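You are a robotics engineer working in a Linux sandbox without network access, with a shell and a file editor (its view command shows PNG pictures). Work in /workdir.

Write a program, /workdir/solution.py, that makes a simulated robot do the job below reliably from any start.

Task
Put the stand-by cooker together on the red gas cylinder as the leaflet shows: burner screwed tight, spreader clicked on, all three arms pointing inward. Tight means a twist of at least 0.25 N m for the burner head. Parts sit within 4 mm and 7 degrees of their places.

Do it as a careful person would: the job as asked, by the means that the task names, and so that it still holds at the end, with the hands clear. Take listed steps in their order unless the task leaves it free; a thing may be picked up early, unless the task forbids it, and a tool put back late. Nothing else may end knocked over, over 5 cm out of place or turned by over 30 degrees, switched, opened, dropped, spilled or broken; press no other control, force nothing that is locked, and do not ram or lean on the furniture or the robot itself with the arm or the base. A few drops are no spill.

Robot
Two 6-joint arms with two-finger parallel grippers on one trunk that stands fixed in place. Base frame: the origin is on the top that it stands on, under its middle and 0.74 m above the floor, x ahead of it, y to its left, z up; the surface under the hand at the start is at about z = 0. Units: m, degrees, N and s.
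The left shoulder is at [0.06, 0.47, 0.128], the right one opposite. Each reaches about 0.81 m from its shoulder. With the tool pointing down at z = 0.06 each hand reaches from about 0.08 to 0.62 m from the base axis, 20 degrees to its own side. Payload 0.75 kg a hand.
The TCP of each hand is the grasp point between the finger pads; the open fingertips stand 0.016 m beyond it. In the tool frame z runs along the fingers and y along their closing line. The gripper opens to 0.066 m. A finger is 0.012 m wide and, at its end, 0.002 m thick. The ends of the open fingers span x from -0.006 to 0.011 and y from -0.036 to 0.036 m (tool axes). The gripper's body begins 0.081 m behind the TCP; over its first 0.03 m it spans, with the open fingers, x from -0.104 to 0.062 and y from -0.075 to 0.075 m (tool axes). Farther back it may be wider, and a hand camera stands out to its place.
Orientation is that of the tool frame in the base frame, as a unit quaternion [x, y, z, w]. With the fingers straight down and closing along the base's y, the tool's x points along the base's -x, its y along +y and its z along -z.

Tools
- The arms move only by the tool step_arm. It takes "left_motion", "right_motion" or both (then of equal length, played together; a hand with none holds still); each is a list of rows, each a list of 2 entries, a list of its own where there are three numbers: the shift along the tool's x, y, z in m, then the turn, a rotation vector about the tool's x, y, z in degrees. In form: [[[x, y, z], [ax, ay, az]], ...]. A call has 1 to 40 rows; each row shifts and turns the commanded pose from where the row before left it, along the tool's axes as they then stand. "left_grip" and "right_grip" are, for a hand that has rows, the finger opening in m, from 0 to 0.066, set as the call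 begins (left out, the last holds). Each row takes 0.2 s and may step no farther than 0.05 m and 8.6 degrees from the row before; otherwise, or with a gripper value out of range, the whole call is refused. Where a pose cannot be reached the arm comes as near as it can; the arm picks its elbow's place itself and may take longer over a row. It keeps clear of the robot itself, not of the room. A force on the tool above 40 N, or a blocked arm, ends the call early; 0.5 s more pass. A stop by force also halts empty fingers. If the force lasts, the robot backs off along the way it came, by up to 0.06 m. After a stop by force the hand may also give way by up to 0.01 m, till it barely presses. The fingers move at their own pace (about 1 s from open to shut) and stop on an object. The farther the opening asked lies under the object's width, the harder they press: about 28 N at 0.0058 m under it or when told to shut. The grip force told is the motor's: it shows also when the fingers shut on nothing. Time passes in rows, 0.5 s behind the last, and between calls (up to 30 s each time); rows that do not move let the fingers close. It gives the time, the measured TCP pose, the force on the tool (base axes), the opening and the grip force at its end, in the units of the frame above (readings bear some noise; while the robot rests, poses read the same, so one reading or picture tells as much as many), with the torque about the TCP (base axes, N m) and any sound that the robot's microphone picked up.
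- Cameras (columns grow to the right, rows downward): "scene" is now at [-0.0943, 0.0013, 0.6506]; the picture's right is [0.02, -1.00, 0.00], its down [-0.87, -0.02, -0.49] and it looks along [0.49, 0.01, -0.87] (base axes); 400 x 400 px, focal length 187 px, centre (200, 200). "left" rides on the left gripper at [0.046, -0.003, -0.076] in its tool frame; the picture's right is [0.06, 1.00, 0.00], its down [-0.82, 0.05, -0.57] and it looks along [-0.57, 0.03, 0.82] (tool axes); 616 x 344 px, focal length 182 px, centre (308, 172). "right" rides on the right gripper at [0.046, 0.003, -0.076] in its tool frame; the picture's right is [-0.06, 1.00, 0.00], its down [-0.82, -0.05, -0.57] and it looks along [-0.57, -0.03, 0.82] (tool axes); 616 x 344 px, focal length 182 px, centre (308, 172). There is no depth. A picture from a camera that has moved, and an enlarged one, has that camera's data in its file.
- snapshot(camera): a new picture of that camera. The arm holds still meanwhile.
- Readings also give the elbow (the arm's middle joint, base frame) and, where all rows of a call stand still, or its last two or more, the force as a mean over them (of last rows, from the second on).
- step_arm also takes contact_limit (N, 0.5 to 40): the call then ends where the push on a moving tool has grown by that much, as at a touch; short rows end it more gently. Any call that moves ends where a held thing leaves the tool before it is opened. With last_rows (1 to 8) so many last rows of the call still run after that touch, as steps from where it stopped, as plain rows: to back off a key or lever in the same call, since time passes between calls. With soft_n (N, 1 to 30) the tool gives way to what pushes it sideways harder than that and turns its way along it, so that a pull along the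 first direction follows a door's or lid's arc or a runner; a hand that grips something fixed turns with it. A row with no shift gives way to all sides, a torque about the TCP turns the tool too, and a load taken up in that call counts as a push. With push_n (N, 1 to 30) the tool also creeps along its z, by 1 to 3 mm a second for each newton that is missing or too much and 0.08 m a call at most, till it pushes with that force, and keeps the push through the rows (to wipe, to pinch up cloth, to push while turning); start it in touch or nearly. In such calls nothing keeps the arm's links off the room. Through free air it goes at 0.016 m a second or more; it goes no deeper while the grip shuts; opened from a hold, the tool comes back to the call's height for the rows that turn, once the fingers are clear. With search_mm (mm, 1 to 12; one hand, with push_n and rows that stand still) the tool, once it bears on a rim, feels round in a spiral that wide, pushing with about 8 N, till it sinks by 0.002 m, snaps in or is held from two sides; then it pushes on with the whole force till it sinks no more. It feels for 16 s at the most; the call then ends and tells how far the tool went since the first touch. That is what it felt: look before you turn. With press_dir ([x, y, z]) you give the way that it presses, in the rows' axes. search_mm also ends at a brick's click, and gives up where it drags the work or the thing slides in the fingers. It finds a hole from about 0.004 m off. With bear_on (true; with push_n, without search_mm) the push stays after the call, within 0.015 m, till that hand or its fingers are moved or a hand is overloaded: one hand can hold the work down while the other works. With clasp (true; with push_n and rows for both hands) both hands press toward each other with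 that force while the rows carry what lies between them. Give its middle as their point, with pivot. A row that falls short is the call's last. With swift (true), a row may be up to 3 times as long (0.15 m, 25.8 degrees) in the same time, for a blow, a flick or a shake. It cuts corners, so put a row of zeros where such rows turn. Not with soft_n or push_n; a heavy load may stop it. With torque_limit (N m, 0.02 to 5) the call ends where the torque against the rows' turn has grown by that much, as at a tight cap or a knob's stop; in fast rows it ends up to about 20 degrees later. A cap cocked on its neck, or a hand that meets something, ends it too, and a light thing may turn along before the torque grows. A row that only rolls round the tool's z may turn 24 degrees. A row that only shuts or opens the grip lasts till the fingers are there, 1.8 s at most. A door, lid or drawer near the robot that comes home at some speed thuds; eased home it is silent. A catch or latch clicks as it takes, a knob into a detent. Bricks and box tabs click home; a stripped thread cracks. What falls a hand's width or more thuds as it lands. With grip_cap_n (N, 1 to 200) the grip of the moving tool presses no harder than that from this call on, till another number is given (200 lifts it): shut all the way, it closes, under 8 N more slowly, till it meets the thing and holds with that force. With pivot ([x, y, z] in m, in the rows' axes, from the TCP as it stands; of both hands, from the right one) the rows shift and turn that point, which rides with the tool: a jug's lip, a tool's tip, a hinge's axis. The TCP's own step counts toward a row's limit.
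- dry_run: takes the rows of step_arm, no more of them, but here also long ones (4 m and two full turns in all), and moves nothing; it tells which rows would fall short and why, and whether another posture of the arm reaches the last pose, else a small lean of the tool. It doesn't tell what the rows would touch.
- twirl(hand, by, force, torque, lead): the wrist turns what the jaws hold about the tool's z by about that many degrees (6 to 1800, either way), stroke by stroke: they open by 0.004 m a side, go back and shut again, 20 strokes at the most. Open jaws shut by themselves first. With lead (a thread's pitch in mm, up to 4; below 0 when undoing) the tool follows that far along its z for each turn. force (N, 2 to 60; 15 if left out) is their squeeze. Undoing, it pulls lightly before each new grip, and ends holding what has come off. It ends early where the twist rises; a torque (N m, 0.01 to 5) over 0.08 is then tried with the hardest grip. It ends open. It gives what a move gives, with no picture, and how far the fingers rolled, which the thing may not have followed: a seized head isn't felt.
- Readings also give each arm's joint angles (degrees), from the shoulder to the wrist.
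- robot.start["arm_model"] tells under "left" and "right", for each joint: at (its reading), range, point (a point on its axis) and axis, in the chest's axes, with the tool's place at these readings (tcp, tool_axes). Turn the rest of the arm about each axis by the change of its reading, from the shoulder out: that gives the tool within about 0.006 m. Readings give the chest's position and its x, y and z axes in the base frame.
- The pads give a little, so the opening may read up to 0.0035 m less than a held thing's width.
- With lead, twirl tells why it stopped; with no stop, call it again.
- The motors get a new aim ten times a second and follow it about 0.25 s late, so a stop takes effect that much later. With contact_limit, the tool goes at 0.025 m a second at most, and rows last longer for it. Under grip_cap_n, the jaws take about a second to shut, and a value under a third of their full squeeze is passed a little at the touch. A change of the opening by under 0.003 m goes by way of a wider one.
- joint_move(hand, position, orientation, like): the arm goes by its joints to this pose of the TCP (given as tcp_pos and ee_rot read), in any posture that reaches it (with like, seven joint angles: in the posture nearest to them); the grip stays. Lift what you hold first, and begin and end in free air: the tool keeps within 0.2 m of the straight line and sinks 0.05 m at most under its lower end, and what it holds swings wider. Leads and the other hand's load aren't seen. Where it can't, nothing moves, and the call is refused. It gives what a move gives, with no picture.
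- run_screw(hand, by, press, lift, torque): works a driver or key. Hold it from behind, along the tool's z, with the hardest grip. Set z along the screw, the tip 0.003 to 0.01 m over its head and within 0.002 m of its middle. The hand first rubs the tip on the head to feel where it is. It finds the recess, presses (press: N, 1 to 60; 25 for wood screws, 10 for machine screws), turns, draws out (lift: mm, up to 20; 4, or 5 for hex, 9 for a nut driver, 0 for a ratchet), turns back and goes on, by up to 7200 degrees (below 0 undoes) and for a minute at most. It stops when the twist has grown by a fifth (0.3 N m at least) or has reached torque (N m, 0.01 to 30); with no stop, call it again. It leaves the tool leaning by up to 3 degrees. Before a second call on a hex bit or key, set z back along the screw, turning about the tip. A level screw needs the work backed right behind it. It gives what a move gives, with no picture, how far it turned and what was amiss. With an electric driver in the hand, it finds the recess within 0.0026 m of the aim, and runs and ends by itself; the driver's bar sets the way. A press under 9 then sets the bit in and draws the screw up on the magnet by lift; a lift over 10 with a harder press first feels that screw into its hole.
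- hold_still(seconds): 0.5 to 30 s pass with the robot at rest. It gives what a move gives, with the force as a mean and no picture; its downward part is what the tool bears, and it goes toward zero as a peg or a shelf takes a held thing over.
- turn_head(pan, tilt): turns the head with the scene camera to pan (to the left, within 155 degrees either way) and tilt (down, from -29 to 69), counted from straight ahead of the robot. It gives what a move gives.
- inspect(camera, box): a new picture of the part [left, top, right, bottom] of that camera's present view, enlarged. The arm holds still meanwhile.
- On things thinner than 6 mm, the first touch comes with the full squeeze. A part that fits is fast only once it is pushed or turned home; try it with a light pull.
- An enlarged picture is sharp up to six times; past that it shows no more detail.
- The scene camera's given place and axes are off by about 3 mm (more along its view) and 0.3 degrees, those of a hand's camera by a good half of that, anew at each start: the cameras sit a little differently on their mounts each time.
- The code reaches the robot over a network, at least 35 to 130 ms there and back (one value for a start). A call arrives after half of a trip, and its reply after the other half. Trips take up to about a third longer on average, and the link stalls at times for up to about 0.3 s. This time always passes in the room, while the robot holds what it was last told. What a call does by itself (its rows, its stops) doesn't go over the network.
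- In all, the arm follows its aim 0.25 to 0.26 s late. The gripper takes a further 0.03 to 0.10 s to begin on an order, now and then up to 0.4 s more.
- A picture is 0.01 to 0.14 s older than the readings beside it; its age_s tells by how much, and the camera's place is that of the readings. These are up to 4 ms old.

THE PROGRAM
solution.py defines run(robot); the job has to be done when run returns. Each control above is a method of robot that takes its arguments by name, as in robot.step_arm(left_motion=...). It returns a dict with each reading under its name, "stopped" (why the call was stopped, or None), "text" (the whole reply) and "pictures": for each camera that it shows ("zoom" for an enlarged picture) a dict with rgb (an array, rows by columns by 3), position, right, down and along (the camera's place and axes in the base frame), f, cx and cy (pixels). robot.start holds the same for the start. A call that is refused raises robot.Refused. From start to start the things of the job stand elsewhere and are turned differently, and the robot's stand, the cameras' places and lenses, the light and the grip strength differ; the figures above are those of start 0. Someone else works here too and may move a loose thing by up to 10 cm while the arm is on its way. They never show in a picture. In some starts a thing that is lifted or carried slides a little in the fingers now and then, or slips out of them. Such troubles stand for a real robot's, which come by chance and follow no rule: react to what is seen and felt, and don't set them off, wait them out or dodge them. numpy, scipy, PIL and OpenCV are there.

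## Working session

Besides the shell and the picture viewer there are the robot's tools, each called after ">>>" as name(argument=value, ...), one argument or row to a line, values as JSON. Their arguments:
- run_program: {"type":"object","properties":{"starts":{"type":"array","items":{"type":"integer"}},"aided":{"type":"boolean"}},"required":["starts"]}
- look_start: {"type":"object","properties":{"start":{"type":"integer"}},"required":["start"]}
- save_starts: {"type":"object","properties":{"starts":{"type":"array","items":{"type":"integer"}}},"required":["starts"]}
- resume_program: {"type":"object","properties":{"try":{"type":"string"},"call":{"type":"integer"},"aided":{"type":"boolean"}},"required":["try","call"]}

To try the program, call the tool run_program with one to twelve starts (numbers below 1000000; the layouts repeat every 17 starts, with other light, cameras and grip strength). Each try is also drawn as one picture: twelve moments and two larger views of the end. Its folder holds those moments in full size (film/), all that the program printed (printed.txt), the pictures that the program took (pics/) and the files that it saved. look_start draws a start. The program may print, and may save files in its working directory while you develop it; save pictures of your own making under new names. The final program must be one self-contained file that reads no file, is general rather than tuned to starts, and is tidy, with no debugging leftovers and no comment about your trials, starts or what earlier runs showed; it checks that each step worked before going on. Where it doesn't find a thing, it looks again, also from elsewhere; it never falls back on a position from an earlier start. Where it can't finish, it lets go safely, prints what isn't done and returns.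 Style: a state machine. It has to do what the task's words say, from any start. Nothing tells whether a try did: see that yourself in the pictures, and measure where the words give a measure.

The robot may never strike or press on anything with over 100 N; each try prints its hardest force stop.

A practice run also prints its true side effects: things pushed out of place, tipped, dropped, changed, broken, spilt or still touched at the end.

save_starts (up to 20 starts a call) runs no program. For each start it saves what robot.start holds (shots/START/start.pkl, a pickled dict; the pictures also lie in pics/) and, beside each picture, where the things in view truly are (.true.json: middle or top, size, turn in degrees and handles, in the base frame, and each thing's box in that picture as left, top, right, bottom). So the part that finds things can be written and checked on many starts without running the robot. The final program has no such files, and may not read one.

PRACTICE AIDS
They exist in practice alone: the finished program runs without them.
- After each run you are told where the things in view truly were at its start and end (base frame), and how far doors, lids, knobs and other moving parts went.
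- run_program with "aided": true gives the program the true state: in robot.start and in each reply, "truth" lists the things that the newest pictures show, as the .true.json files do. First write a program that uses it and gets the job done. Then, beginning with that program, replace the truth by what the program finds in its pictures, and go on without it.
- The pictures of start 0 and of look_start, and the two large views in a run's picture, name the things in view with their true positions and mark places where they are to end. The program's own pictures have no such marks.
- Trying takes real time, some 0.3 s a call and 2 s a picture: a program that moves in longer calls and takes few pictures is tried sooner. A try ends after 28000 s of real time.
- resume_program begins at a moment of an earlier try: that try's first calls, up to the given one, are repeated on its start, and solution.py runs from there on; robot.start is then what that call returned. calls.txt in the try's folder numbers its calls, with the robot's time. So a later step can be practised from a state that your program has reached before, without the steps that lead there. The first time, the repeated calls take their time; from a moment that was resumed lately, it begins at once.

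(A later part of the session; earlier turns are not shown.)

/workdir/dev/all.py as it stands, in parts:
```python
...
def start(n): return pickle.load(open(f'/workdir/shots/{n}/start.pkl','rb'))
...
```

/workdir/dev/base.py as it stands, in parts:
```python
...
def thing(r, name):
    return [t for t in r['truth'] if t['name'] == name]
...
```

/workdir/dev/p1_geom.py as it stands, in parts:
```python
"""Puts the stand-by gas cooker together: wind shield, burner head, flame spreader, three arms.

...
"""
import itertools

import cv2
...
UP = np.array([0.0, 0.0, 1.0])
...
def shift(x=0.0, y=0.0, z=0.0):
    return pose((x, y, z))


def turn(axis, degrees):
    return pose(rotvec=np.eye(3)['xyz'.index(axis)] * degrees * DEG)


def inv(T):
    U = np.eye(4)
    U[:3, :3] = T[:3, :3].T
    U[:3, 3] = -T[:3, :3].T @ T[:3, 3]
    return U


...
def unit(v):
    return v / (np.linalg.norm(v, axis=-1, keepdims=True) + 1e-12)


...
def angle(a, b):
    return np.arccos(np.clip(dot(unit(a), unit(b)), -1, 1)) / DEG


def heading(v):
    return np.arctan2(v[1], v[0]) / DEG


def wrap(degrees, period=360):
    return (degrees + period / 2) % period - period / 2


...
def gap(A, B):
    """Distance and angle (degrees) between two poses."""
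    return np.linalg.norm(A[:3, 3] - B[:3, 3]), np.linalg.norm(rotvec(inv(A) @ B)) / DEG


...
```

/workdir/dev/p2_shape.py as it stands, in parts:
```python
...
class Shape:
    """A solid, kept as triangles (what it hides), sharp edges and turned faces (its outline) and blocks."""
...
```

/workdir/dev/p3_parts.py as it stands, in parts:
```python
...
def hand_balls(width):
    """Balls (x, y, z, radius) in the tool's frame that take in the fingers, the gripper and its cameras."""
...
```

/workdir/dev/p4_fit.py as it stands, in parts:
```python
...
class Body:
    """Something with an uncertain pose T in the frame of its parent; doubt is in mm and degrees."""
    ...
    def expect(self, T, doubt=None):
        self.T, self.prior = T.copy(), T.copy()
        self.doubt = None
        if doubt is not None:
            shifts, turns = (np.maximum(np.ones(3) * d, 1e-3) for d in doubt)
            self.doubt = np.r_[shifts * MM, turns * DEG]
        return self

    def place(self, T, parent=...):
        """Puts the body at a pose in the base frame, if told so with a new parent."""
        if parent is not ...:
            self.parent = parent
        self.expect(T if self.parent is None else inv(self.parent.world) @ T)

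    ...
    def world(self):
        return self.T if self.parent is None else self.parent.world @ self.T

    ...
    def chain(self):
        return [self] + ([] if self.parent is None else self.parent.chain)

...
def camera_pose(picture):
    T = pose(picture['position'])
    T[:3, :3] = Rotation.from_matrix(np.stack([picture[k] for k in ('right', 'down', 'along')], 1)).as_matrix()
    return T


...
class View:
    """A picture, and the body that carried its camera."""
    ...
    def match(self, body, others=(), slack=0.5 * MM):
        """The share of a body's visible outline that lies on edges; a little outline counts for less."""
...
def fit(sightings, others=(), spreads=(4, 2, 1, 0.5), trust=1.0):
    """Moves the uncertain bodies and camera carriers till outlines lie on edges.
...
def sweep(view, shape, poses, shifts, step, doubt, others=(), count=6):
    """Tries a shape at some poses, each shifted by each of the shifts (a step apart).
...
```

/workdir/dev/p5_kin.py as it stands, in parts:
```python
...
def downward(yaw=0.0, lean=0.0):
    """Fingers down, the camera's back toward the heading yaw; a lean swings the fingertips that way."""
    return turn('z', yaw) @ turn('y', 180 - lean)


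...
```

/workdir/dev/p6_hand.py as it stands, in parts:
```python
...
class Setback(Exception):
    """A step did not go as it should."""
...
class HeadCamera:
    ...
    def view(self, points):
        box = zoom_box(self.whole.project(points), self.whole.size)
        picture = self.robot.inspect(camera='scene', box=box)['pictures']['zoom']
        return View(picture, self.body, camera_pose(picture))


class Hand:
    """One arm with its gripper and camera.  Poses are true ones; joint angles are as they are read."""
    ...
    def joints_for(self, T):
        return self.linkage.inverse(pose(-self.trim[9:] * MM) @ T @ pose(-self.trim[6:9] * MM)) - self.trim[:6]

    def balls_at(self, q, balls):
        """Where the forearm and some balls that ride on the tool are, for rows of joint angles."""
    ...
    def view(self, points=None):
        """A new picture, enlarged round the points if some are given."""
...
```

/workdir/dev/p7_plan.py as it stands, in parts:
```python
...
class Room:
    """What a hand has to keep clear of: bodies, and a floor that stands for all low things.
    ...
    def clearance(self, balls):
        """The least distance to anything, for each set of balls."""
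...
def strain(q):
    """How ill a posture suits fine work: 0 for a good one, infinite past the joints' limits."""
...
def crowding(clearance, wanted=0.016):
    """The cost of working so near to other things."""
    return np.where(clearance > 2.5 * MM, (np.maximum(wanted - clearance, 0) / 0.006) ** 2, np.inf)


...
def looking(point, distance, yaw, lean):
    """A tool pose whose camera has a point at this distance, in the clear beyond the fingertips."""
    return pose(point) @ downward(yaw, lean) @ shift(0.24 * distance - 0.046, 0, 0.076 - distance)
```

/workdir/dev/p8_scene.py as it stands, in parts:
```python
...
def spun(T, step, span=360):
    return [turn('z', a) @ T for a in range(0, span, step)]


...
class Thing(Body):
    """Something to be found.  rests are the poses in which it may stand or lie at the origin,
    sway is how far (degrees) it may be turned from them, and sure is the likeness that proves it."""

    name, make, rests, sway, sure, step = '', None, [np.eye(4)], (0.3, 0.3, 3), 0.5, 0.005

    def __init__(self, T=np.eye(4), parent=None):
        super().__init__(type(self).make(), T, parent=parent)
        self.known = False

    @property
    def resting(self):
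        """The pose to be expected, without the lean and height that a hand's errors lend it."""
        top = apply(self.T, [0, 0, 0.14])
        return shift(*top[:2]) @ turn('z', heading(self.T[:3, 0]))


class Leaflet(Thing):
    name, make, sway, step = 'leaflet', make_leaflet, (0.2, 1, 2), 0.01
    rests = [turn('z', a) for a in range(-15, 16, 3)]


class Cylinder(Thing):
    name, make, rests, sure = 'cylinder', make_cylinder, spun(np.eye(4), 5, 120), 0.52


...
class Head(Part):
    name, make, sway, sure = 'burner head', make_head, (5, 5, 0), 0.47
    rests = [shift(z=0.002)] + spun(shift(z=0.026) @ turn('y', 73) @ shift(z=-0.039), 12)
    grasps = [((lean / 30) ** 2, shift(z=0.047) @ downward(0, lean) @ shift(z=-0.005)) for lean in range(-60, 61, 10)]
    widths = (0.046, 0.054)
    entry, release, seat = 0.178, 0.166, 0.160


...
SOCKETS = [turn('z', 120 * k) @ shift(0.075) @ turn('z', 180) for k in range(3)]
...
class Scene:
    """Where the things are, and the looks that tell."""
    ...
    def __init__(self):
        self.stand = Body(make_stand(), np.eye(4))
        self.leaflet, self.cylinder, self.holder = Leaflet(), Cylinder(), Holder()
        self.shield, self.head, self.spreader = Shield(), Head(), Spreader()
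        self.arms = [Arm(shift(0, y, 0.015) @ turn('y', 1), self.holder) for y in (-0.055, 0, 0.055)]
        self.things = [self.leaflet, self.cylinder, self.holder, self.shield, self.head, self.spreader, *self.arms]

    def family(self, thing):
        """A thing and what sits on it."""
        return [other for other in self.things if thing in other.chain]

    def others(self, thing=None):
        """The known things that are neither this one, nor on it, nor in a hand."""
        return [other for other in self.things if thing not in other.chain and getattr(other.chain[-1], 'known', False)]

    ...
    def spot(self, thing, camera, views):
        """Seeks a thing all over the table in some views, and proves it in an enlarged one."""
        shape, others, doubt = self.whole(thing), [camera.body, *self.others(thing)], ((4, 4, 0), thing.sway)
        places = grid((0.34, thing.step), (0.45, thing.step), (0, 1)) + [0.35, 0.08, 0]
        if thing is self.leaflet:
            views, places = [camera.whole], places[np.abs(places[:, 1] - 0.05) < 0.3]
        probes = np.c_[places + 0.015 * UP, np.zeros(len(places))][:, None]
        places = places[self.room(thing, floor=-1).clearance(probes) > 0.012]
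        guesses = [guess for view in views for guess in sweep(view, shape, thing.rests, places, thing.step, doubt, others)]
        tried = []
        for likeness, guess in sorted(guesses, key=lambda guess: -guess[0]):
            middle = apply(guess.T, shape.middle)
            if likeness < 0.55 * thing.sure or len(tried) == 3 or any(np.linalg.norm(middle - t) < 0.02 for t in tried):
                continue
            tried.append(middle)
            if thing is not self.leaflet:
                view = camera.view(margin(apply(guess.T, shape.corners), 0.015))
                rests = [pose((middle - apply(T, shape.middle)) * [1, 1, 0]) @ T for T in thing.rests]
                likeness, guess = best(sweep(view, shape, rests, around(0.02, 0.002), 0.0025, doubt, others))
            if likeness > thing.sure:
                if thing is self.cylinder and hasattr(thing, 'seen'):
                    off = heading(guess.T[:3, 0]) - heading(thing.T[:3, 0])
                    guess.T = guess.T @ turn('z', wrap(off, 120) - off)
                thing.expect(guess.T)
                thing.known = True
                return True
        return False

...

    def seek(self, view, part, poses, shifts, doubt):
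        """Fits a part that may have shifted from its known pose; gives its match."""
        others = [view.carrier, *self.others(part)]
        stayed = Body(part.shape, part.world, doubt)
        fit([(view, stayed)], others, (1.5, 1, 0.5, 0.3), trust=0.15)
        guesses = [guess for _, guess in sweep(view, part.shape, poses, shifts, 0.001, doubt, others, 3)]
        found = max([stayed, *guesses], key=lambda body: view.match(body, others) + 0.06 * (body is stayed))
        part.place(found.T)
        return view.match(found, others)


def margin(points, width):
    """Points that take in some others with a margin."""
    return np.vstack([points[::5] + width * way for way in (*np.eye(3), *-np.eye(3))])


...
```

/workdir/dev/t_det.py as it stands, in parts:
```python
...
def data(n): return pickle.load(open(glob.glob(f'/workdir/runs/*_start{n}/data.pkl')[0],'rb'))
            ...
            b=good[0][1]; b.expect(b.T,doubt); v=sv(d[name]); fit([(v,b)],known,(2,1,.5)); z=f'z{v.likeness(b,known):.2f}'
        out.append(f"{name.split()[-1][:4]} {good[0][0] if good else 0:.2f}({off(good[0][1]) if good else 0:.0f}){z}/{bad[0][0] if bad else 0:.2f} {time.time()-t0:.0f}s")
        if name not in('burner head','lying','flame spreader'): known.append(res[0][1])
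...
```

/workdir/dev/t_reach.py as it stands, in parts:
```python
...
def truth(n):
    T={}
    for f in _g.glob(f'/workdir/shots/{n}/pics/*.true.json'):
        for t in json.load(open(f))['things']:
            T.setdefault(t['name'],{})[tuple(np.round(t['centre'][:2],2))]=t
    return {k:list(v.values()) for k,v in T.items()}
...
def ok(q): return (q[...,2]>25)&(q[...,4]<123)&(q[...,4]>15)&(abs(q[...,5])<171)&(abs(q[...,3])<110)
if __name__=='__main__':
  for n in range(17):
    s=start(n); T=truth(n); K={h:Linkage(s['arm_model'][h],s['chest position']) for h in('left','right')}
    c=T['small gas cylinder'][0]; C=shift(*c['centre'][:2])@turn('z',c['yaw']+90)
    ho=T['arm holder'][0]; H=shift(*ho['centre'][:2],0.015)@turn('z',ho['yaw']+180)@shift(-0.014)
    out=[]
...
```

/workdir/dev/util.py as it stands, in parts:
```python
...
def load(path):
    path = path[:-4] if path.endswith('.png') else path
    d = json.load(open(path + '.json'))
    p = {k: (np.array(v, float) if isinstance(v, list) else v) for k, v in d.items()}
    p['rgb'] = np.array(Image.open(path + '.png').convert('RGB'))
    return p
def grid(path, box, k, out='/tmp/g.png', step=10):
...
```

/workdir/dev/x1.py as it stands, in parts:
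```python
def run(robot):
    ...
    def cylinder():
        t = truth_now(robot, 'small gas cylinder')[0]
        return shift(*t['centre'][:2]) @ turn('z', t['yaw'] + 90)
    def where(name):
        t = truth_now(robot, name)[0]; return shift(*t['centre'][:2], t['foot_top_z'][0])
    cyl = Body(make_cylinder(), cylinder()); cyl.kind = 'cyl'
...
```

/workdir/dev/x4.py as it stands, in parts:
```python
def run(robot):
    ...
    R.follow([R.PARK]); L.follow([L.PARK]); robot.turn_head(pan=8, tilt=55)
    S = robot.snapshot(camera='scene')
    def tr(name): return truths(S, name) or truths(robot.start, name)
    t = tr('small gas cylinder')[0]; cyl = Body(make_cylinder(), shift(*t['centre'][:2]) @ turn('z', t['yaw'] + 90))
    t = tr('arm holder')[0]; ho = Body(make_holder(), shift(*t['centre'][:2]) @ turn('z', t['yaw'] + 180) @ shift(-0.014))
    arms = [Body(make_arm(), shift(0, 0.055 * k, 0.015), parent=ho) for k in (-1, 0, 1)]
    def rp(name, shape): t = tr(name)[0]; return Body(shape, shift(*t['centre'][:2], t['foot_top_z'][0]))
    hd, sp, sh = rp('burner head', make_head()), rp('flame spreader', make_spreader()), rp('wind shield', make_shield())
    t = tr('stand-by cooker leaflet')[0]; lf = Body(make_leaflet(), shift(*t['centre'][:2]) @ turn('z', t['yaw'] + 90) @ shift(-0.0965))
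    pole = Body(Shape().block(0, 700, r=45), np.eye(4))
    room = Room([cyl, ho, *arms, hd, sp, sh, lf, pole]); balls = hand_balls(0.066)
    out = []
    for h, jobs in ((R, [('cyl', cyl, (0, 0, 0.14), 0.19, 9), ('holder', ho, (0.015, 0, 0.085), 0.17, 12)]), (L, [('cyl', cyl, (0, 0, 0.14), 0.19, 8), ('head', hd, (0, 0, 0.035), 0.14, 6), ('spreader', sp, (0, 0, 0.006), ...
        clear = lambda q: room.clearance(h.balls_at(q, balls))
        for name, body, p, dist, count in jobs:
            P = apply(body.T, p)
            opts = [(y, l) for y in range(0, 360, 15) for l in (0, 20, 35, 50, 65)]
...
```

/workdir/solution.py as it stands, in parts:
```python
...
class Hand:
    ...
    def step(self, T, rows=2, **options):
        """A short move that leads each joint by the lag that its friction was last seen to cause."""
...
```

View /tmp/g.png

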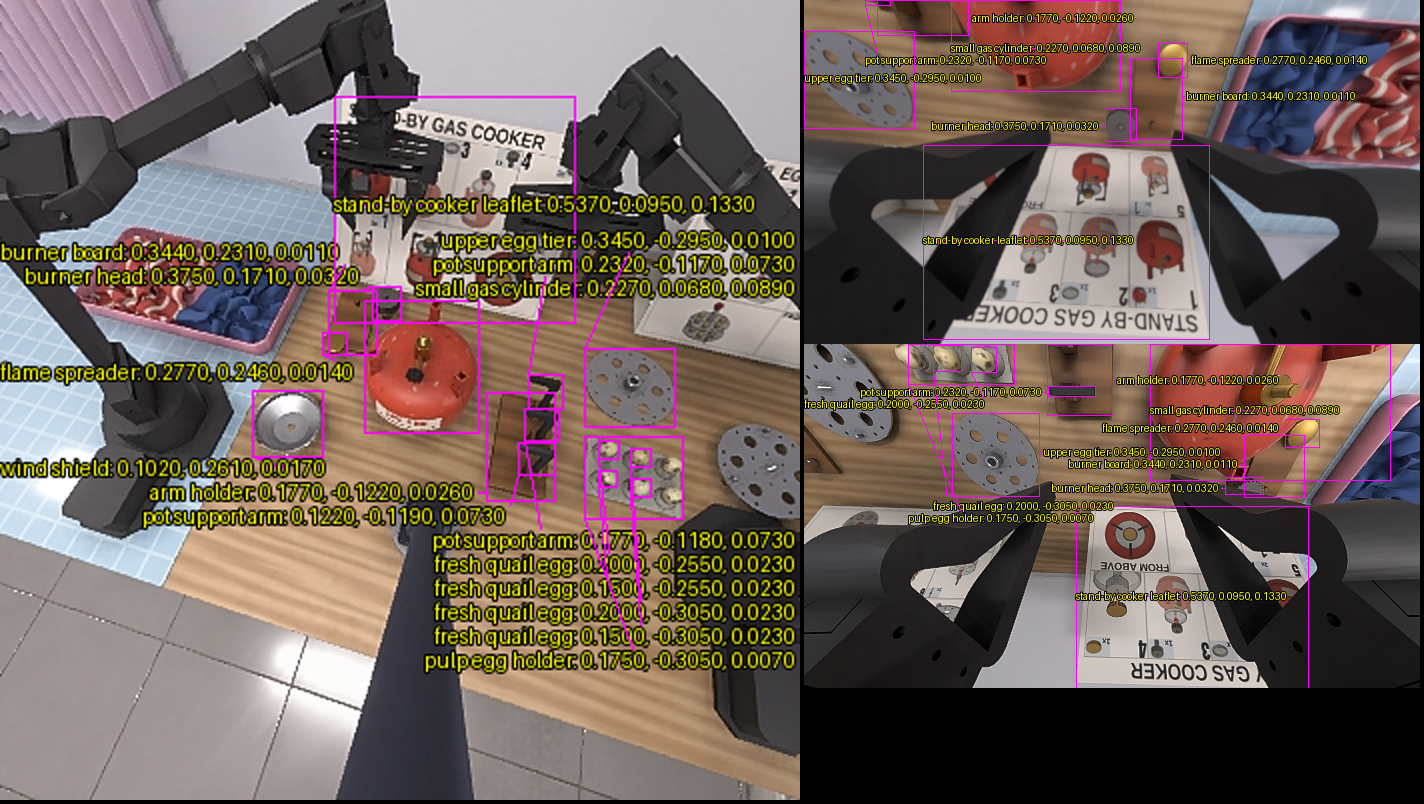

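```bash
cd /workdir/dev; cp p8_scene.py old/p8_scene_v1.py
python3 - <<'EOF'
s=open('p8_scene.py').read()
s=s.replace('''    name, make, sway, step = 'leaflet', make_leaflet, (0.2, 1, 2), 0.01
''','''    name, make, sway, sure, step = 'leaflet', make_leaflet, (0.2, 1, 2), 0.55, 0.01
''')
s=s.replace('''    name, make, rests, sure = 'cylinder', make_cylinder, spun(np.eye(4), 5, 120), 0.52
''','''    name, make, sure = 'cylinder', make_cylinder, 0.52

    @property
    def rests(self):
        return spun(turn('z', heading(self.T[:3, 0]) - 60), 5, 120)
''')
s=s.replace('''                if thing is self.cylinder and hasattr(thing, 'seen'):
                    off = heading(guess.T[:3, 0]) - heading(thing.T[:3, 0])
                    guess.T = guess.T @ turn('z', wrap(off, 120) - off)
                thing.expect(guess.T)
''','''                thing.place(guess.T, None)
''')
s=s.replace('''grasps = [((lean / 30) ** 2, shift(z=0.047)''','''grasps = [(((lean - 20) / 30) ** 2, shift(z=0.047)''')
a=s.index('    def seek(self'); b=s.index('def margin(')
s=s[:a]+'''    def gauge(self, view, part, grasp):
        """Finds how a part sits in the fingers, where it may have slid or swung; gives its match."""
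        shape, T = Shape(part.shape.hue).add(part.shape, inv(grasp)), part.world @ grasp
        others, doubt = [view.carrier, *self.others(part)], ((1.5, 0.4, 1.5), (0.7, 2, 0.7))
        stayed = Body(shape, T, doubt)
        fit([(view, stayed)], others, (1.5, 1, 0.5, 0.3), trust=0.15)
        shifts = grid((0.01, 0.001), (0, 1), (0.01, 0.001)) @ T[:3, :3].T
        slid = sweep(view, shape, [T @ turn('y', a) for a in range(-24, 25, 2)], shifts, 0.001, doubt, others, 3)
        found = max([stayed, *(body for _, body in slid)], key=lambda body: view.match(body, others) + 0.08 * (body is stayed))
        part.place(found.T @ inv(grasp))
        return view.match(found, others)


'''+s[b:]
open('p8_scene.py','w').write(s)
s=open('p1_geom.py').read()
s=s.replace('import itertools\n','import heapq\nimport itertools\nfrom collections import Counter, namedtuple\n')
open('p1_geom.py','w').write(s)
EOF
cat > p90_moves.py <<'EOF'
# ---------------------------------------------------------------------------- choosing grasps and postures

Move = namedtuple('Move', 'hand part spin grasp place')
HOVER = 0.025  # how far over its place a carried part halts


class Planner:
    """Chooses the hand, grasp and posture for each step."""

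    def __init__(self, scene, hands):
        self.scene, self.hands = scene, hands
        self.shunned = []  # (hand, joint angles) where something went wrong

    def cost(self, hand, tools, weights, room, width):
        """The cost of passing through some tool poses, for many choices of each."""
        q = hand.joints_for(np.stack(tools, -3))
        cost = (strain(q) * weights).sum(-1)
        fine = np.isfinite(cost)
        if fine.any():
            cost[fine] += crowding(room.clearance(hand.balls_at(q[fine], hand_balls(width))).min(-1))
        for other, bad in self.shunned:
            cost += (other is hand) * 2 * np.exp(-(((q[..., 0, :] - bad) / 15) ** 2).sum(-1))
        return cost

    def taking(self, hand, part, tools, room):
        backs = [tools @ shift(z=-share * part.stand_off) for share in (0.5, 1)]
        return self.cost(hand, [tools, *backs, shift(z=part.lift) @ tools], [0.5, 0.1, 0.1, 0.2], room, part.opening)

    def placing(self, hand, part, tools, room):
        """tools are the poses that would hold the part at the height of the cylinder's bottom."""
        entry, seated, over = (shift(z=z) @ tools for z in (part.entry, part.seat, part.entry + HOVER))
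        return self.cost(hand, [entry, seated, over, seated @ shift(z=-part.stand_off)], [0.8, 0.2, 0.1, 0.1], room, part.parting)

    def places(self, part):
        """Where on the cylinder a part may go."""
        if not isinstance(part, Arm):
            return np.array(part.spins)
        return np.array([T for T in SOCKETS if self.scene.arm_in(T) is None])

    def move(self, part):
        """The best way to mount a round part."""
        room, options = self.scene.room(part, floor=-0.01), []
        costs, grasps = (np.array(column) for column in zip(*part.grasps))
        spins = np.array(part.spins)
        for hand in self.hands:
            take = self.taking(hand, part, part.world @ spins @ grasps[:, None], room)
            put = self.placing(hand, part, self.scene.cylinder.resting @ spins @ grasps[:, None], room)
            options += [(costs[k] + take[k].min() + put[k].min(), Move(hand, part, spins[take[k].argmin()], grasps[k], spins[put[k].argmin()]))
                        for k in range(len(grasps))]
        return cheapest(options, f'no hand can take the {part.name} to its place')

    def onward(self, move):
        """The best place for a part as it now sits in the hand."""
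        places = self.places(move.part)
        costs = self.placing(move.hand, move.part, self.scene.cylinder.resting @ places @ inv(move.part.T), self.scene.room())
        if isinstance(move.part, Arm):
            costs += 1000 * np.array([gap(T, move.place)[0] for T in places])
        return move._replace(place=cheapest(zip(costs, places), f'the {move.part.name} cannot be brought to its place'))

    def arm_move(self):
        """The first move of the cheapest way to fill the sockets; an arm may change hands by way of a socket."""
        scene, sample = self.scene, self.scene.arms[0]
        C = scene.cylinder.resting
        arms = [scene.arm_in(T) for T in SOCKETS] + [arm for arm in scene.arms if arm.located and arm not in scene.mounted]
        spots = [C @ T @ shift(z=sample.seat) for T in SOCKETS] + [arm.world for arm in arms[3:]]
        fixed = [scene.stand] + [thing for thing in scene.others() if thing not in scene.arms]
        costs, grasps = (np.array(column) for column in zip(*sample.grasps))
        queue, order = [(0.0, 0, frozenset(k for k, arm in enumerate(arms) if arm), None)], itertools.count(1)
        reached = {}
        while queue and frozenset(range(3)) not in reached:
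            so_far, _, taken, first = heapq.heappop(queue)
            if taken in reached:
                continue
            reached[taken] = (so_far - 1000 * sum(k < 3 for k in taken), first)
            for source, hand in itertools.product(taken, self.hands):
                room = Room(fixed + [Body(sample.shape, spots[k]) for k in taken - {source}], -0.003)
                take = costs + self.taking(hand, sample, spots[source] @ grasps, room)
                for goal in set(range(3)) - taken if np.isfinite(take).any() else ():
                    total = 4 + take + self.placing(hand, sample, C @ SOCKETS[goal] @ grasps, room)
                    move = first or Move(hand, arms[source], np.eye(4), grasps[total.argmin()], SOCKETS[goal])
                    if np.isfinite(total.min()):
                        heapq.heappush(queue, (so_far + total.min(), next(order), taken - {source} | {goal}, move))
        move = cheapest(reached.values(), '')
        if move is None:
            raise Setback('no hand can take an arm to a free socket')
        return move

    def stroke(self):
        """The best way to turn the mounted head: a hand, a grasp, and the headings at which a stroke begins and ends."""
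        head, options = self.scene.head, []
        axis, headings = self.scene.cylinder.resting @ shift(z=head.seat + 0.003), np.arange(540, -540, -10)
        spins = np.array([turn('z', a) for a in headings])
        for hand, lean in itertools.product(self.hands, (0, 8, 16, 24, 32)):
            grasp = head.grasp(lean)
            tools = axis @ spins @ grasp
            costs = 0.3 * self.cost(hand, [tools, shift(z=0.03) @ tools], [1, 0.01], self.scene.room(head), head.opening)
            q = hand.joints_for(tools)
            for first, count in itertools.product(range(36), range(6, 33, 2)):
                run = slice(first, first + count + 1)
                if np.abs(np.diff(q[run], axis=0)).max() < 25:
                    options.append((costs[run].mean() + lean / 8 + 25 / count, (hand, grasp, headings[run][0], headings[run][-1])))
        return cheapest(options, 'no hand can turn the burner head')

    def views(self, hand, point, distance):
        """Postures from which a hand's camera has a point in sight: (cost, joint angles, direction), the best first."""
        tools = np.array([looking(point, distance, yaw, lean) for yaw in range(0, 360, 15) for lean in (0, 15, 30, 45)])
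        q, room = hand.joints_for(tools), self.scene.room()
        eyes = (tools @ hand.mount)[:, :3, 3]
        sights = point + np.linspace(0.3, 0.9, 8)[:, None] * (eyes - point)[:, None]
        clear = np.minimum(room.clearance(hand.balls_at(q, hand_balls(0.066))) - 0.035,
                           room.clearance(np.pad(sights, ((0, 0), (0, 0), (0, 1)))) - 0.01)
        costs = np.where(clear > 0, strain(q), np.inf)
        return [(costs[k], q[k], unit(eyes[k] - point)) for k in np.argsort(costs) if costs[k] < 5]


def cheapest(options, complaint):
    cost, choice = min(options, key=lambda option: option[0], default=(np.inf, None))
    if not np.isfinite(cost):
        raise Setback(complaint)
    return choice


EOF
python3 - <<'EOF'
s=open('p8_scene.py').read()
s=s.replace('''    grasps = [(((lean - 20) / 30) ** 2, shift(z=0.047) @ downward(0, lean) @ shift(z=-0.005)) for lean in range(-60, 61, 10)]
    widths = (0.046, 0.054)
    entry, release, seat = 0.178, 0.166, 0.160
''','''    widths, pitch = (0.046, 0.054), 0.0015
    entry, release, seat = 0.178, 0.167, 0.160

    @staticmethod
    def grasp(lean):
        return shift(z=0.047) @ downward(0, lean) @ shift(z=-0.005)

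    @property
    def grasps(self):
        return [(((lean - 20) / 30) ** 2, self.grasp(lean)) for lean in range(-60, 61, 10)]
''')
s=s.replace('''    @property
    def resting(self):
        """The pose to be expected''','''    @property
    def located(self):
        """Whether it is known where this is, or what it sits on; a thing in a hand doesn't count."""
        return getattr(self.chain[-1], 'known', False)

    @property
    def resting(self):
        """The pose to be expected''')
s=s.replace("thing not in other.chain and getattr(other.chain[-1], 'known', False)]","thing not in other.chain and other.located]")
s=s.replace('''self.spreader, *self.arms]

''','''self.spreader, *self.arms]
        self.mounted = []

    def arm_in(self, socket):
        return next((arm for arm in self.arms if arm in self.mounted and gap(arm.T, socket)[1] < 30), None)

''')
open('p8_scene.py','w').write(s)
EOF
for k in 1 2 3 4 5 6 7 8; do f=$(ls p${k}_*.py); mv $f p${k}0_${f#p${k}_}; done; ls p*
cat > t_plan.py <<'EOF'
from all import *
from t_reach import truth
import time, types
def mkscene(n):
    T=truth(n); sc=Scene()
    c=T['small gas cylinder'][0]; sc.cylinder.expect(shift(*c['centre'][:2])@turn('z',c['yaw']+90))
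    ho=T['arm holder'][0]; sc.holder.expect(shift(*ho['centre'][:2])@turn('z',ho['yaw']+180)@shift(-0.014))
    t=T['stand-by cooker leaflet'][0]; sc.leaflet.expect(shift(*t['centre'][:2]) @ turn('z', t['yaw'] + 90) @ shift(-0.0965))
    for name,p in(('wind shield',sc.shield),('burner head',sc.head),('flame spreader',sc.spreader)):
        t=T[name][0]
        p.expect(shift(*t['centre'][:2],t['foot_top_z'][0]))
        if p is sc.head and t['tilt']>40: p.expect(shift(*t['centre'][:2],0.026)@turn('z',90)@turn('y',78)@shift(z=-.039))
    for t in sc.things[:6]: t.known=True
    return sc
def desc(h,T): 
    q=h.joints_for(T); return f"e{q[2]:.0f} r{q[3]:.0f} p{q[4]:.0f}"
if __name__=='__main__':
  for n in map(int,sys.argv[1:]):
    robot=types.SimpleNamespace(start=start(n)); hands=[Hand(robot,h) for h in('left','right')]
    sc=mkscene(n); P=Planner(sc,hands); o=[]; t0=time.time()
    def lean(G): return f"{angle(G[:3,2],-UP)*np.sign(G[2,0]*-1):.0f}"
    for k in range(9):
        part=[p for p in (sc.shield,sc.head,sc.spreader,*sc.arms) if p not in sc.mounted][:1]
        if not part: break
        part=part[0]
        try: m=P.arm_move() if isinstance(part,Arm) else P.move(part)
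        except Setback as e: o.append(str(e)); 
        else:
            part=m.part
            kind='FEW'[int(round(-heading(m.grasp[:3,1])/90+1))%3] if isinstance(part,Arm) else part.name.split()[1][:2]
            src=sc.arms.index(part) if isinstance(part,Arm) else ''
            o.append(f"{m.hand.name[0]}{kind}{src}{'*' if part in sc.mounted else ''}>{round(heading(m.place[:3,3])/120)%3 if isinstance(part,Arm) else ''} L{lean(m.grasp)} [{desc(m.hand,part.world@m.spin@m.grasp)}>{desc(m.hand,sc.cylinder.T@m.place@shift(z=part.entry)@m.grasp)}]")
            part.place(sc.cylinder.T@m.place@shift(z=part.seat),sc.cylinder)
        if part not in sc.mounted: sc.mounted.append(part)
        if part is sc.head:
            h,G,a,b=P.stroke(); o.append(f"TURN {h.name[0]} L{lean(G)} {a-b} {desc(h,sc.cylinder.T@shift(z=.163)@turn('z',a)@G)}")
    print(n,' '.join(o),f'{time.time()-t0:.0f}s',flush=True)
EOF
python3 t_plan.py $(seq 0 16)
```

```text
p10_geom.py
p20_shape.py
p30_parts.py
p40_fit.py
p50_kin.py
p60_hand.py
p70_plan.py
p80_scene.py
p90_moves.pyTraceback (most recent call last):
  File "/workdir/dev/t_plan.py", line 20, in <module>
    sc=mkscene(n); P=Planner(sc,hands); o=[]; t0=time.time()
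  File "/workdir/dev/t_plan.py", line 8, in mkscene
    t=T['stand-by cooker leaflet'][0]; sc.leaflet.expect(shift(*t['centre'][:2]) @ turn('z', t['yaw'] + 90) @ shift(-0.0965))
      ~^^^^^^^^^^^^^^^^^^^^^^^^^^^
KeyError: 'stand-by cooker leaflet'
```

```bash
cd /workdir/dev; python3 -c "
from t_reach import *
for n in range(17):
    T=truth(n); print(n,[ (k,v[0]['centre'],v[0]['yaw']) for k,v in T.items() if 'leaflet' in k], [k for k in ('wind shield','burner head','flame spreader','arm holder') if k not in T])
"; ls ../shots/0/pics; python3 - <<'EOF'
import pickle
for n in range(170,187):
    import glob
    d=pickle.load(open(glob.glob(f'/workdir/runs/*_start{n}/data.pkl')[0],'rb'))
    print(n%17,[(t['name'][:8],t['centre']) for t in d['truth'] if 'cooker leaflet' in t['name']])
EOF
```

```text
0 [] []
1 [('stand-by cooker leaflet', [0.601, 0.213, 0.133], -93.0)] []
2 [('stand-by cooker leaflet', [0.609, 0.096, 0.133], -91.0)] []
3 [('stand-by cooker leaflet', [0.655, 0.0, 0.133], -90.0)] []
4 [] []
5 [] []
6 [('stand-by cooker leaflet', [0.609, -0.02, 0.133], -90.0)] []
7 [('stand-by cooker leaflet', [0.602, 0.03, 0.133], -92.0)] []
8 [] []
9 [] []
10 [('stand-by cooker leaflet', [0.649, 0.203, 0.133], -88.0)] []
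11 [] []
12 [('stand-by cooker leaflet', [0.586, 0.062, 0.133], -90.0)] []
13 [] []
14 [('stand-by cooker leaflet', [0.593, -0.029, 0.133], -89.0)] []
15 [('stand-by cooker leaflet', [0.537, 0.095, 0.133], -90.0)] []
16 [] []
000_left.json
000_left.png
000_left.true.json
000_right.json
000_right.png
000_right.true.json
000_scene.json
000_scene.png
000_scene.true.json
0 []
1 []
2 []
3 []
4 []
5 []
6 []
7 []
8 []
9 []
10 []
11 []
12 []
13 []
14 []
15 []
16 []
```

```bash
cd /workdir/dev; python3 - <<'EOF'
s=open('t_plan.py').read()
a=s.index("    t=T['stand-by cooker leaflet']"); b=s.index("    for name,p in")
s=s[:a]+'''    d=pickle.load(open(_g.glob(f'/workdir/runs/*_start{170+n}/data.pkl')[0],'rb')); cam=types.SimpleNamespace(body=Body(None,np.eye(4)))
    cam.whole=View(d['whole'],cam.body,camera_pose(d['whole'])); ok=sc.spot(sc.leaflet,cam,[]); print('  leaflet',ok,sc.leaflet.T[:2,3],heading(sc.leaflet.T[:3,0]).round())
'''+s[b:]
s=s.replace('import time, types','import time, types, glob as _g')
open('t_plan.py','w').write(s)
EOF
python3 t_plan.py $(seq 0 16)
```

```text
  leaflet True [0.5683 0.0952] -2.0
0 lsh> L0 [e113 r0 p55>e71 r-0 p93] lhe> L10 [e66 r0 p65>e62 r-1 p88] TURN l L0 320 e49 r-0 p101 lsp> L10 [e114 r-9 p45>e59 r-1 p90] rF0>2 L20 [e111 r19 p51>e73 r0 p73] rE2>0 L50 [e131 r-61 p61>e60 r41 p58] rW1>1 L50 [e84 r28 p105>e61 r-41 p58] 3s
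  leaflet True [0.5257 0.2158] -2.0
1 lsh> L0 [e142 r0 p49>e84 r-0 p89] lhe> L0 [e123 r-0 p55>e70 r0 p95] TURN l L0 320 e73 r-0 p92 lsp> L0 [e130 r-0 p46>e67 r-0 p98] rF1>0 L40 [e130 r-46 p19>e56 r23 p61] lF2>1 L0 [e61 r1 p80>e63 r0 p97] lE0>2 L35 [e65 r-30 p54>e100 r35 p84] 5s
  leaflet True [0.5093 0.0922] -0.0
2 lsh> L0 [e119 r0 p53>e75 r-0 p91] lhe> L50 [e113 r40 p44>e98 r-51 p64] TURN l L0 320 e64 r-0 p95 lsp> L0 [e136 r-0 p45>e57 r-0 p101] rF2>2 L20 [e113 r11 p44>e62 r-7 p78] lF2*>1 L0 [e59 r-0 p94>e85 r0 p89] rE1>0 L42 [e106 r-49 p62>e54 r21 p58] rF0>2 L20 [e100 r15 p50>e63 r-7 p76] 4s
  leaflet True [0.5702 0.    ] -0.0
3 lsh> L0 [e117 r0 p53>e57 r-0 p98] lhe> L50 [e92 r33 p54>e78 r-49 p67] TURN l L16 140 e39 r-16 p100 lsp> L20 [e77 r12 p83>e60 r-0 p79] rE2>0 L42 [e121 r-46 p67>e63 r32 p63] rW0>1 L42 [e83 r27 p99>e61 r-33 p64] rF1>2 L10 [e116 r5 p53>e71 r-0 p84] 3s
  leaflet True [ 0.5159 -0.0238] -1.0
4 lsh> L0 [e128 r0 p50>e59 r-0 p97] rhe> L0 [e72 r-0 p73>e58 r-0 p99] TURN r L0 320 e62 r0 p96 lsp> L20 [e116 r-25 p40>e62 r0 p78] rE2>0 L35 [e121 r-43 p57>e81 r27 p64] rW0>1 L35 [e70 r21 p102>e79 r-28 p65] rF1>2 L0 [e102 r-1 p66>e83 r-0 p91] 3s
  leaflet True [0.5625 0.1173] 1.0
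5 lsh> L0 [e120 r0 p53>e72 r-0 p92] lhe> L10 [e85 r-6 p60>e68 r-0 p85] TURN l L0 320 e58 r-0 p98 lsp> L-10 [e93 r-8 p67>e64 r5 p90] lE2>1 L50 [e40 r-50 p78>e84 r47 p100] rE1>0 L42 [e104 r-51 p52>e51 r28 p64] rF0>2 L10 [e76 r7 p68>e57 r-1 p88] 5s
  leaflet True [ 0.5141 -0.0201] 1.0
6 lsh> L10 [e109 r7 p64>e51 r-9 p94] lhe> L-30 [e56 r28 p63>e62 r-18 p70] TURN r L0 320 e52 r0 p100 lsp> L20 [e106 r-23 p45>e49 r0 p83] rF0>2 L10 [e98 r8 p62>e85 r1 p81] rE2>0 L35 [e129 r-45 p48>e72 r28 p67] rW1>1 L35 [e81 r18 p99>e75 r-26 p64] 2s
  leaflet True [0.5085 0.0295] -3.0
7 lsh> L0 [e126 r0 p51>e72 r-0 p92] lhe> L0 [e67 r0 p75>e66 r-0 p96] TURN l L0 320 e69 r-0 p93 lsp> L0 [e120 r-0 p51>e63 r0 p99] rE2>0 L50 [e130 r-69 p50>e58 r40 p58] rF1>2 L20 [e108 r20 p54>e71 r-0 p73] lF1*>1 L0 [e55 r-0 p95>e89 r-0 p89] rF0>2 L10 [e91 r8 p64>e58 r-0 p88] 5s
  leaflet True [ 0.5656 -0.0034] 0.0
8 lsh> L-10 [e123 r-9 p43>e59 r8 p91] lhe> L20 [e60 r6 p58>e59 r-1 p77] TURN r L0 320 e39 r0 p105 lsp> L20 [e98 r-20 p45>e57 r-1 p80] rW0>1 L35 [e79 r22 p98>e71 r-23 p63] rE2>0 L35 [e122 r-41 p60>e60 r28 p73] rF1>2 L0 [e106 r-1 p65>e70 r0 p94] 3s
  leaflet True [ 0.5791 -0.0476] -2.0
9 lsh> L0 [e134 r0 p49>e67 r-0 p94] lhe> L10 [e72 r3 p63>e57 r-1 p89] TURN l L0 320 e43 r-0 p103 lsp> L10 [e110 r-12 p51>e54 r-1 p92] rF1>2 L10 [e98 r7 p61>e67 r-3 p86] rE0>0 L35 [e104 r-41 p47>e62 r19 p64] rW2>1 L42 [e79 r27 p101>e45 r-36 p76] 2s
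  leaflet True [0.569  0.2026] 2.0
10 lsh> L0 [e146 r0 p49>e95 r-0 p87] lhe> L0 [e58 r-0 p79>e82 r-0 p92] TURN l L0 320 e85 r-0 p89 lsp> L0 [e81 r-0 p65>e80 r-0 p94] rF1>2 L40 [e95 r45 p45>e56 r-17 p57] lF2>0 L0 [e46 r0 p87>e66 r0 p96] lE0>1 L35 [e51 r-35 p74>e91 r28 p106] 5s
  leaflet True [0.5503 0.0305] -2.0
11 lsh> L0 [e139 r0 p49>e74 r-0 p92] lhe> L-40 [e58 r37 p50>e100 r38 p62] TURN l L0 320 e73 r-0 p92 lsp> L-10 [e71 r11 p70>e76 r-7 p87] rF1>2 L20 [e110 r16 p49>e55 r-3 p79] lF1*>1 L0 [e65 r-0 p92>e92 r0 p88] rF0>2 L20 [e102 r18 p52>e57 r-3 p78] lF0*>0 L0 [e65 r-0 p92>e56 r0 p99] rF2>2 L20 [e118 r15 p44>e57 r-3 p78] 5s
  leaflet True [0.4916 0.0633] -1.0
12 lsh> L0 [e133 r0 p50>e72 r-0 p92] rhe> L20 [e89 r21 p57>e60 r-1 p77] TURN l L0 320 e59 r-0 p97 lsp> L-10 [e101 r2 p66>e64 r-6 p90] rF2>2 L10 [e121 r7 p54>e69 r-5 p86] rE1>0 L35 [e125 r-45 p47>e74 r13 p56] no hand can take an arm to a free socket 2s
  leaflet True [0.578 0.129] -1.0
13 lsh> L0 [e105 r0 p58>e76 r-0 p91] lhe> L0 [e79 r-0 p70>e62 r0 p98] TURN l L0 320 e65 r-0 p95 lsp> L0 [e122 r-0 p50>e59 r-0 p101] rF1>2 L30 [e99 r31 p50>e63 r-3 p64] lF1*>1 L0 [e59 r-0 p94>e86 r0 p89] rF0>2 L30 [e87 r30 p55>e64 r-3 p63] rE2>0 L57 [e118 r-75 p55>e42 r42 p55] 3s
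  leaflet True [ 0.4968 -0.0264] 2.0
14 lsh> L0 [e138 r0 p49>e68 r-0 p94] lhe> L10 [e101 r-11 p60>e58 r-0 p89] TURN l L0 320 e44 r-0 p103 lsp> L10 [e119 r-9 p43>e55 r-0 p91] rW0>1 L35 [e75 r20 p100>e55 r-20 p68] rE2>0 L50 [e129 r-60 p62>e54 r44 p66] rF1>2 L10 [e113 r7 p55>e65 r2 p86] 2s
  leaflet True [0.4461 0.1014] -1.0
15 lsh> L0 [e140 r0 p49>e74 r0 p92] lhe> L0 [e95 r-0 p64>e69 r0 p95] TURN l L0 320 e72 r-0 p92 lsp> L0 [e126 r-0 p49>e67 r0 p98] rF1>2 L20 [e125 r12 p42>e75 r-6 p73] lF1*>1 L0 [e61 r-0 p93>e92 r-0 p88] rF2>2 L10 [e122 r3 p51>e64 r-3 p86] rE0>0 L35 [e118 r-42 p58>e59 r18 p64] 5s
  leaflet True [0.5509 0.0077] -1.0
16 lsh> L0 [e127 r0 p51>e70 r-0 p93] rhe> L20 [e61 r2 p57>e63 r1 p76] TURN l L0 320 e48 r-0 p101 lsp> L10 [e101 r-8 p50>e57 r-1 p91] rE2>0 L35 [e124 r-43 p55>e65 r23 p65] rW0>1 L35 [e71 r20 p102>e52 r-28 p75] rF1>2 L0 [e104 r-1 p65>e63 r-0 p97] 2s
```

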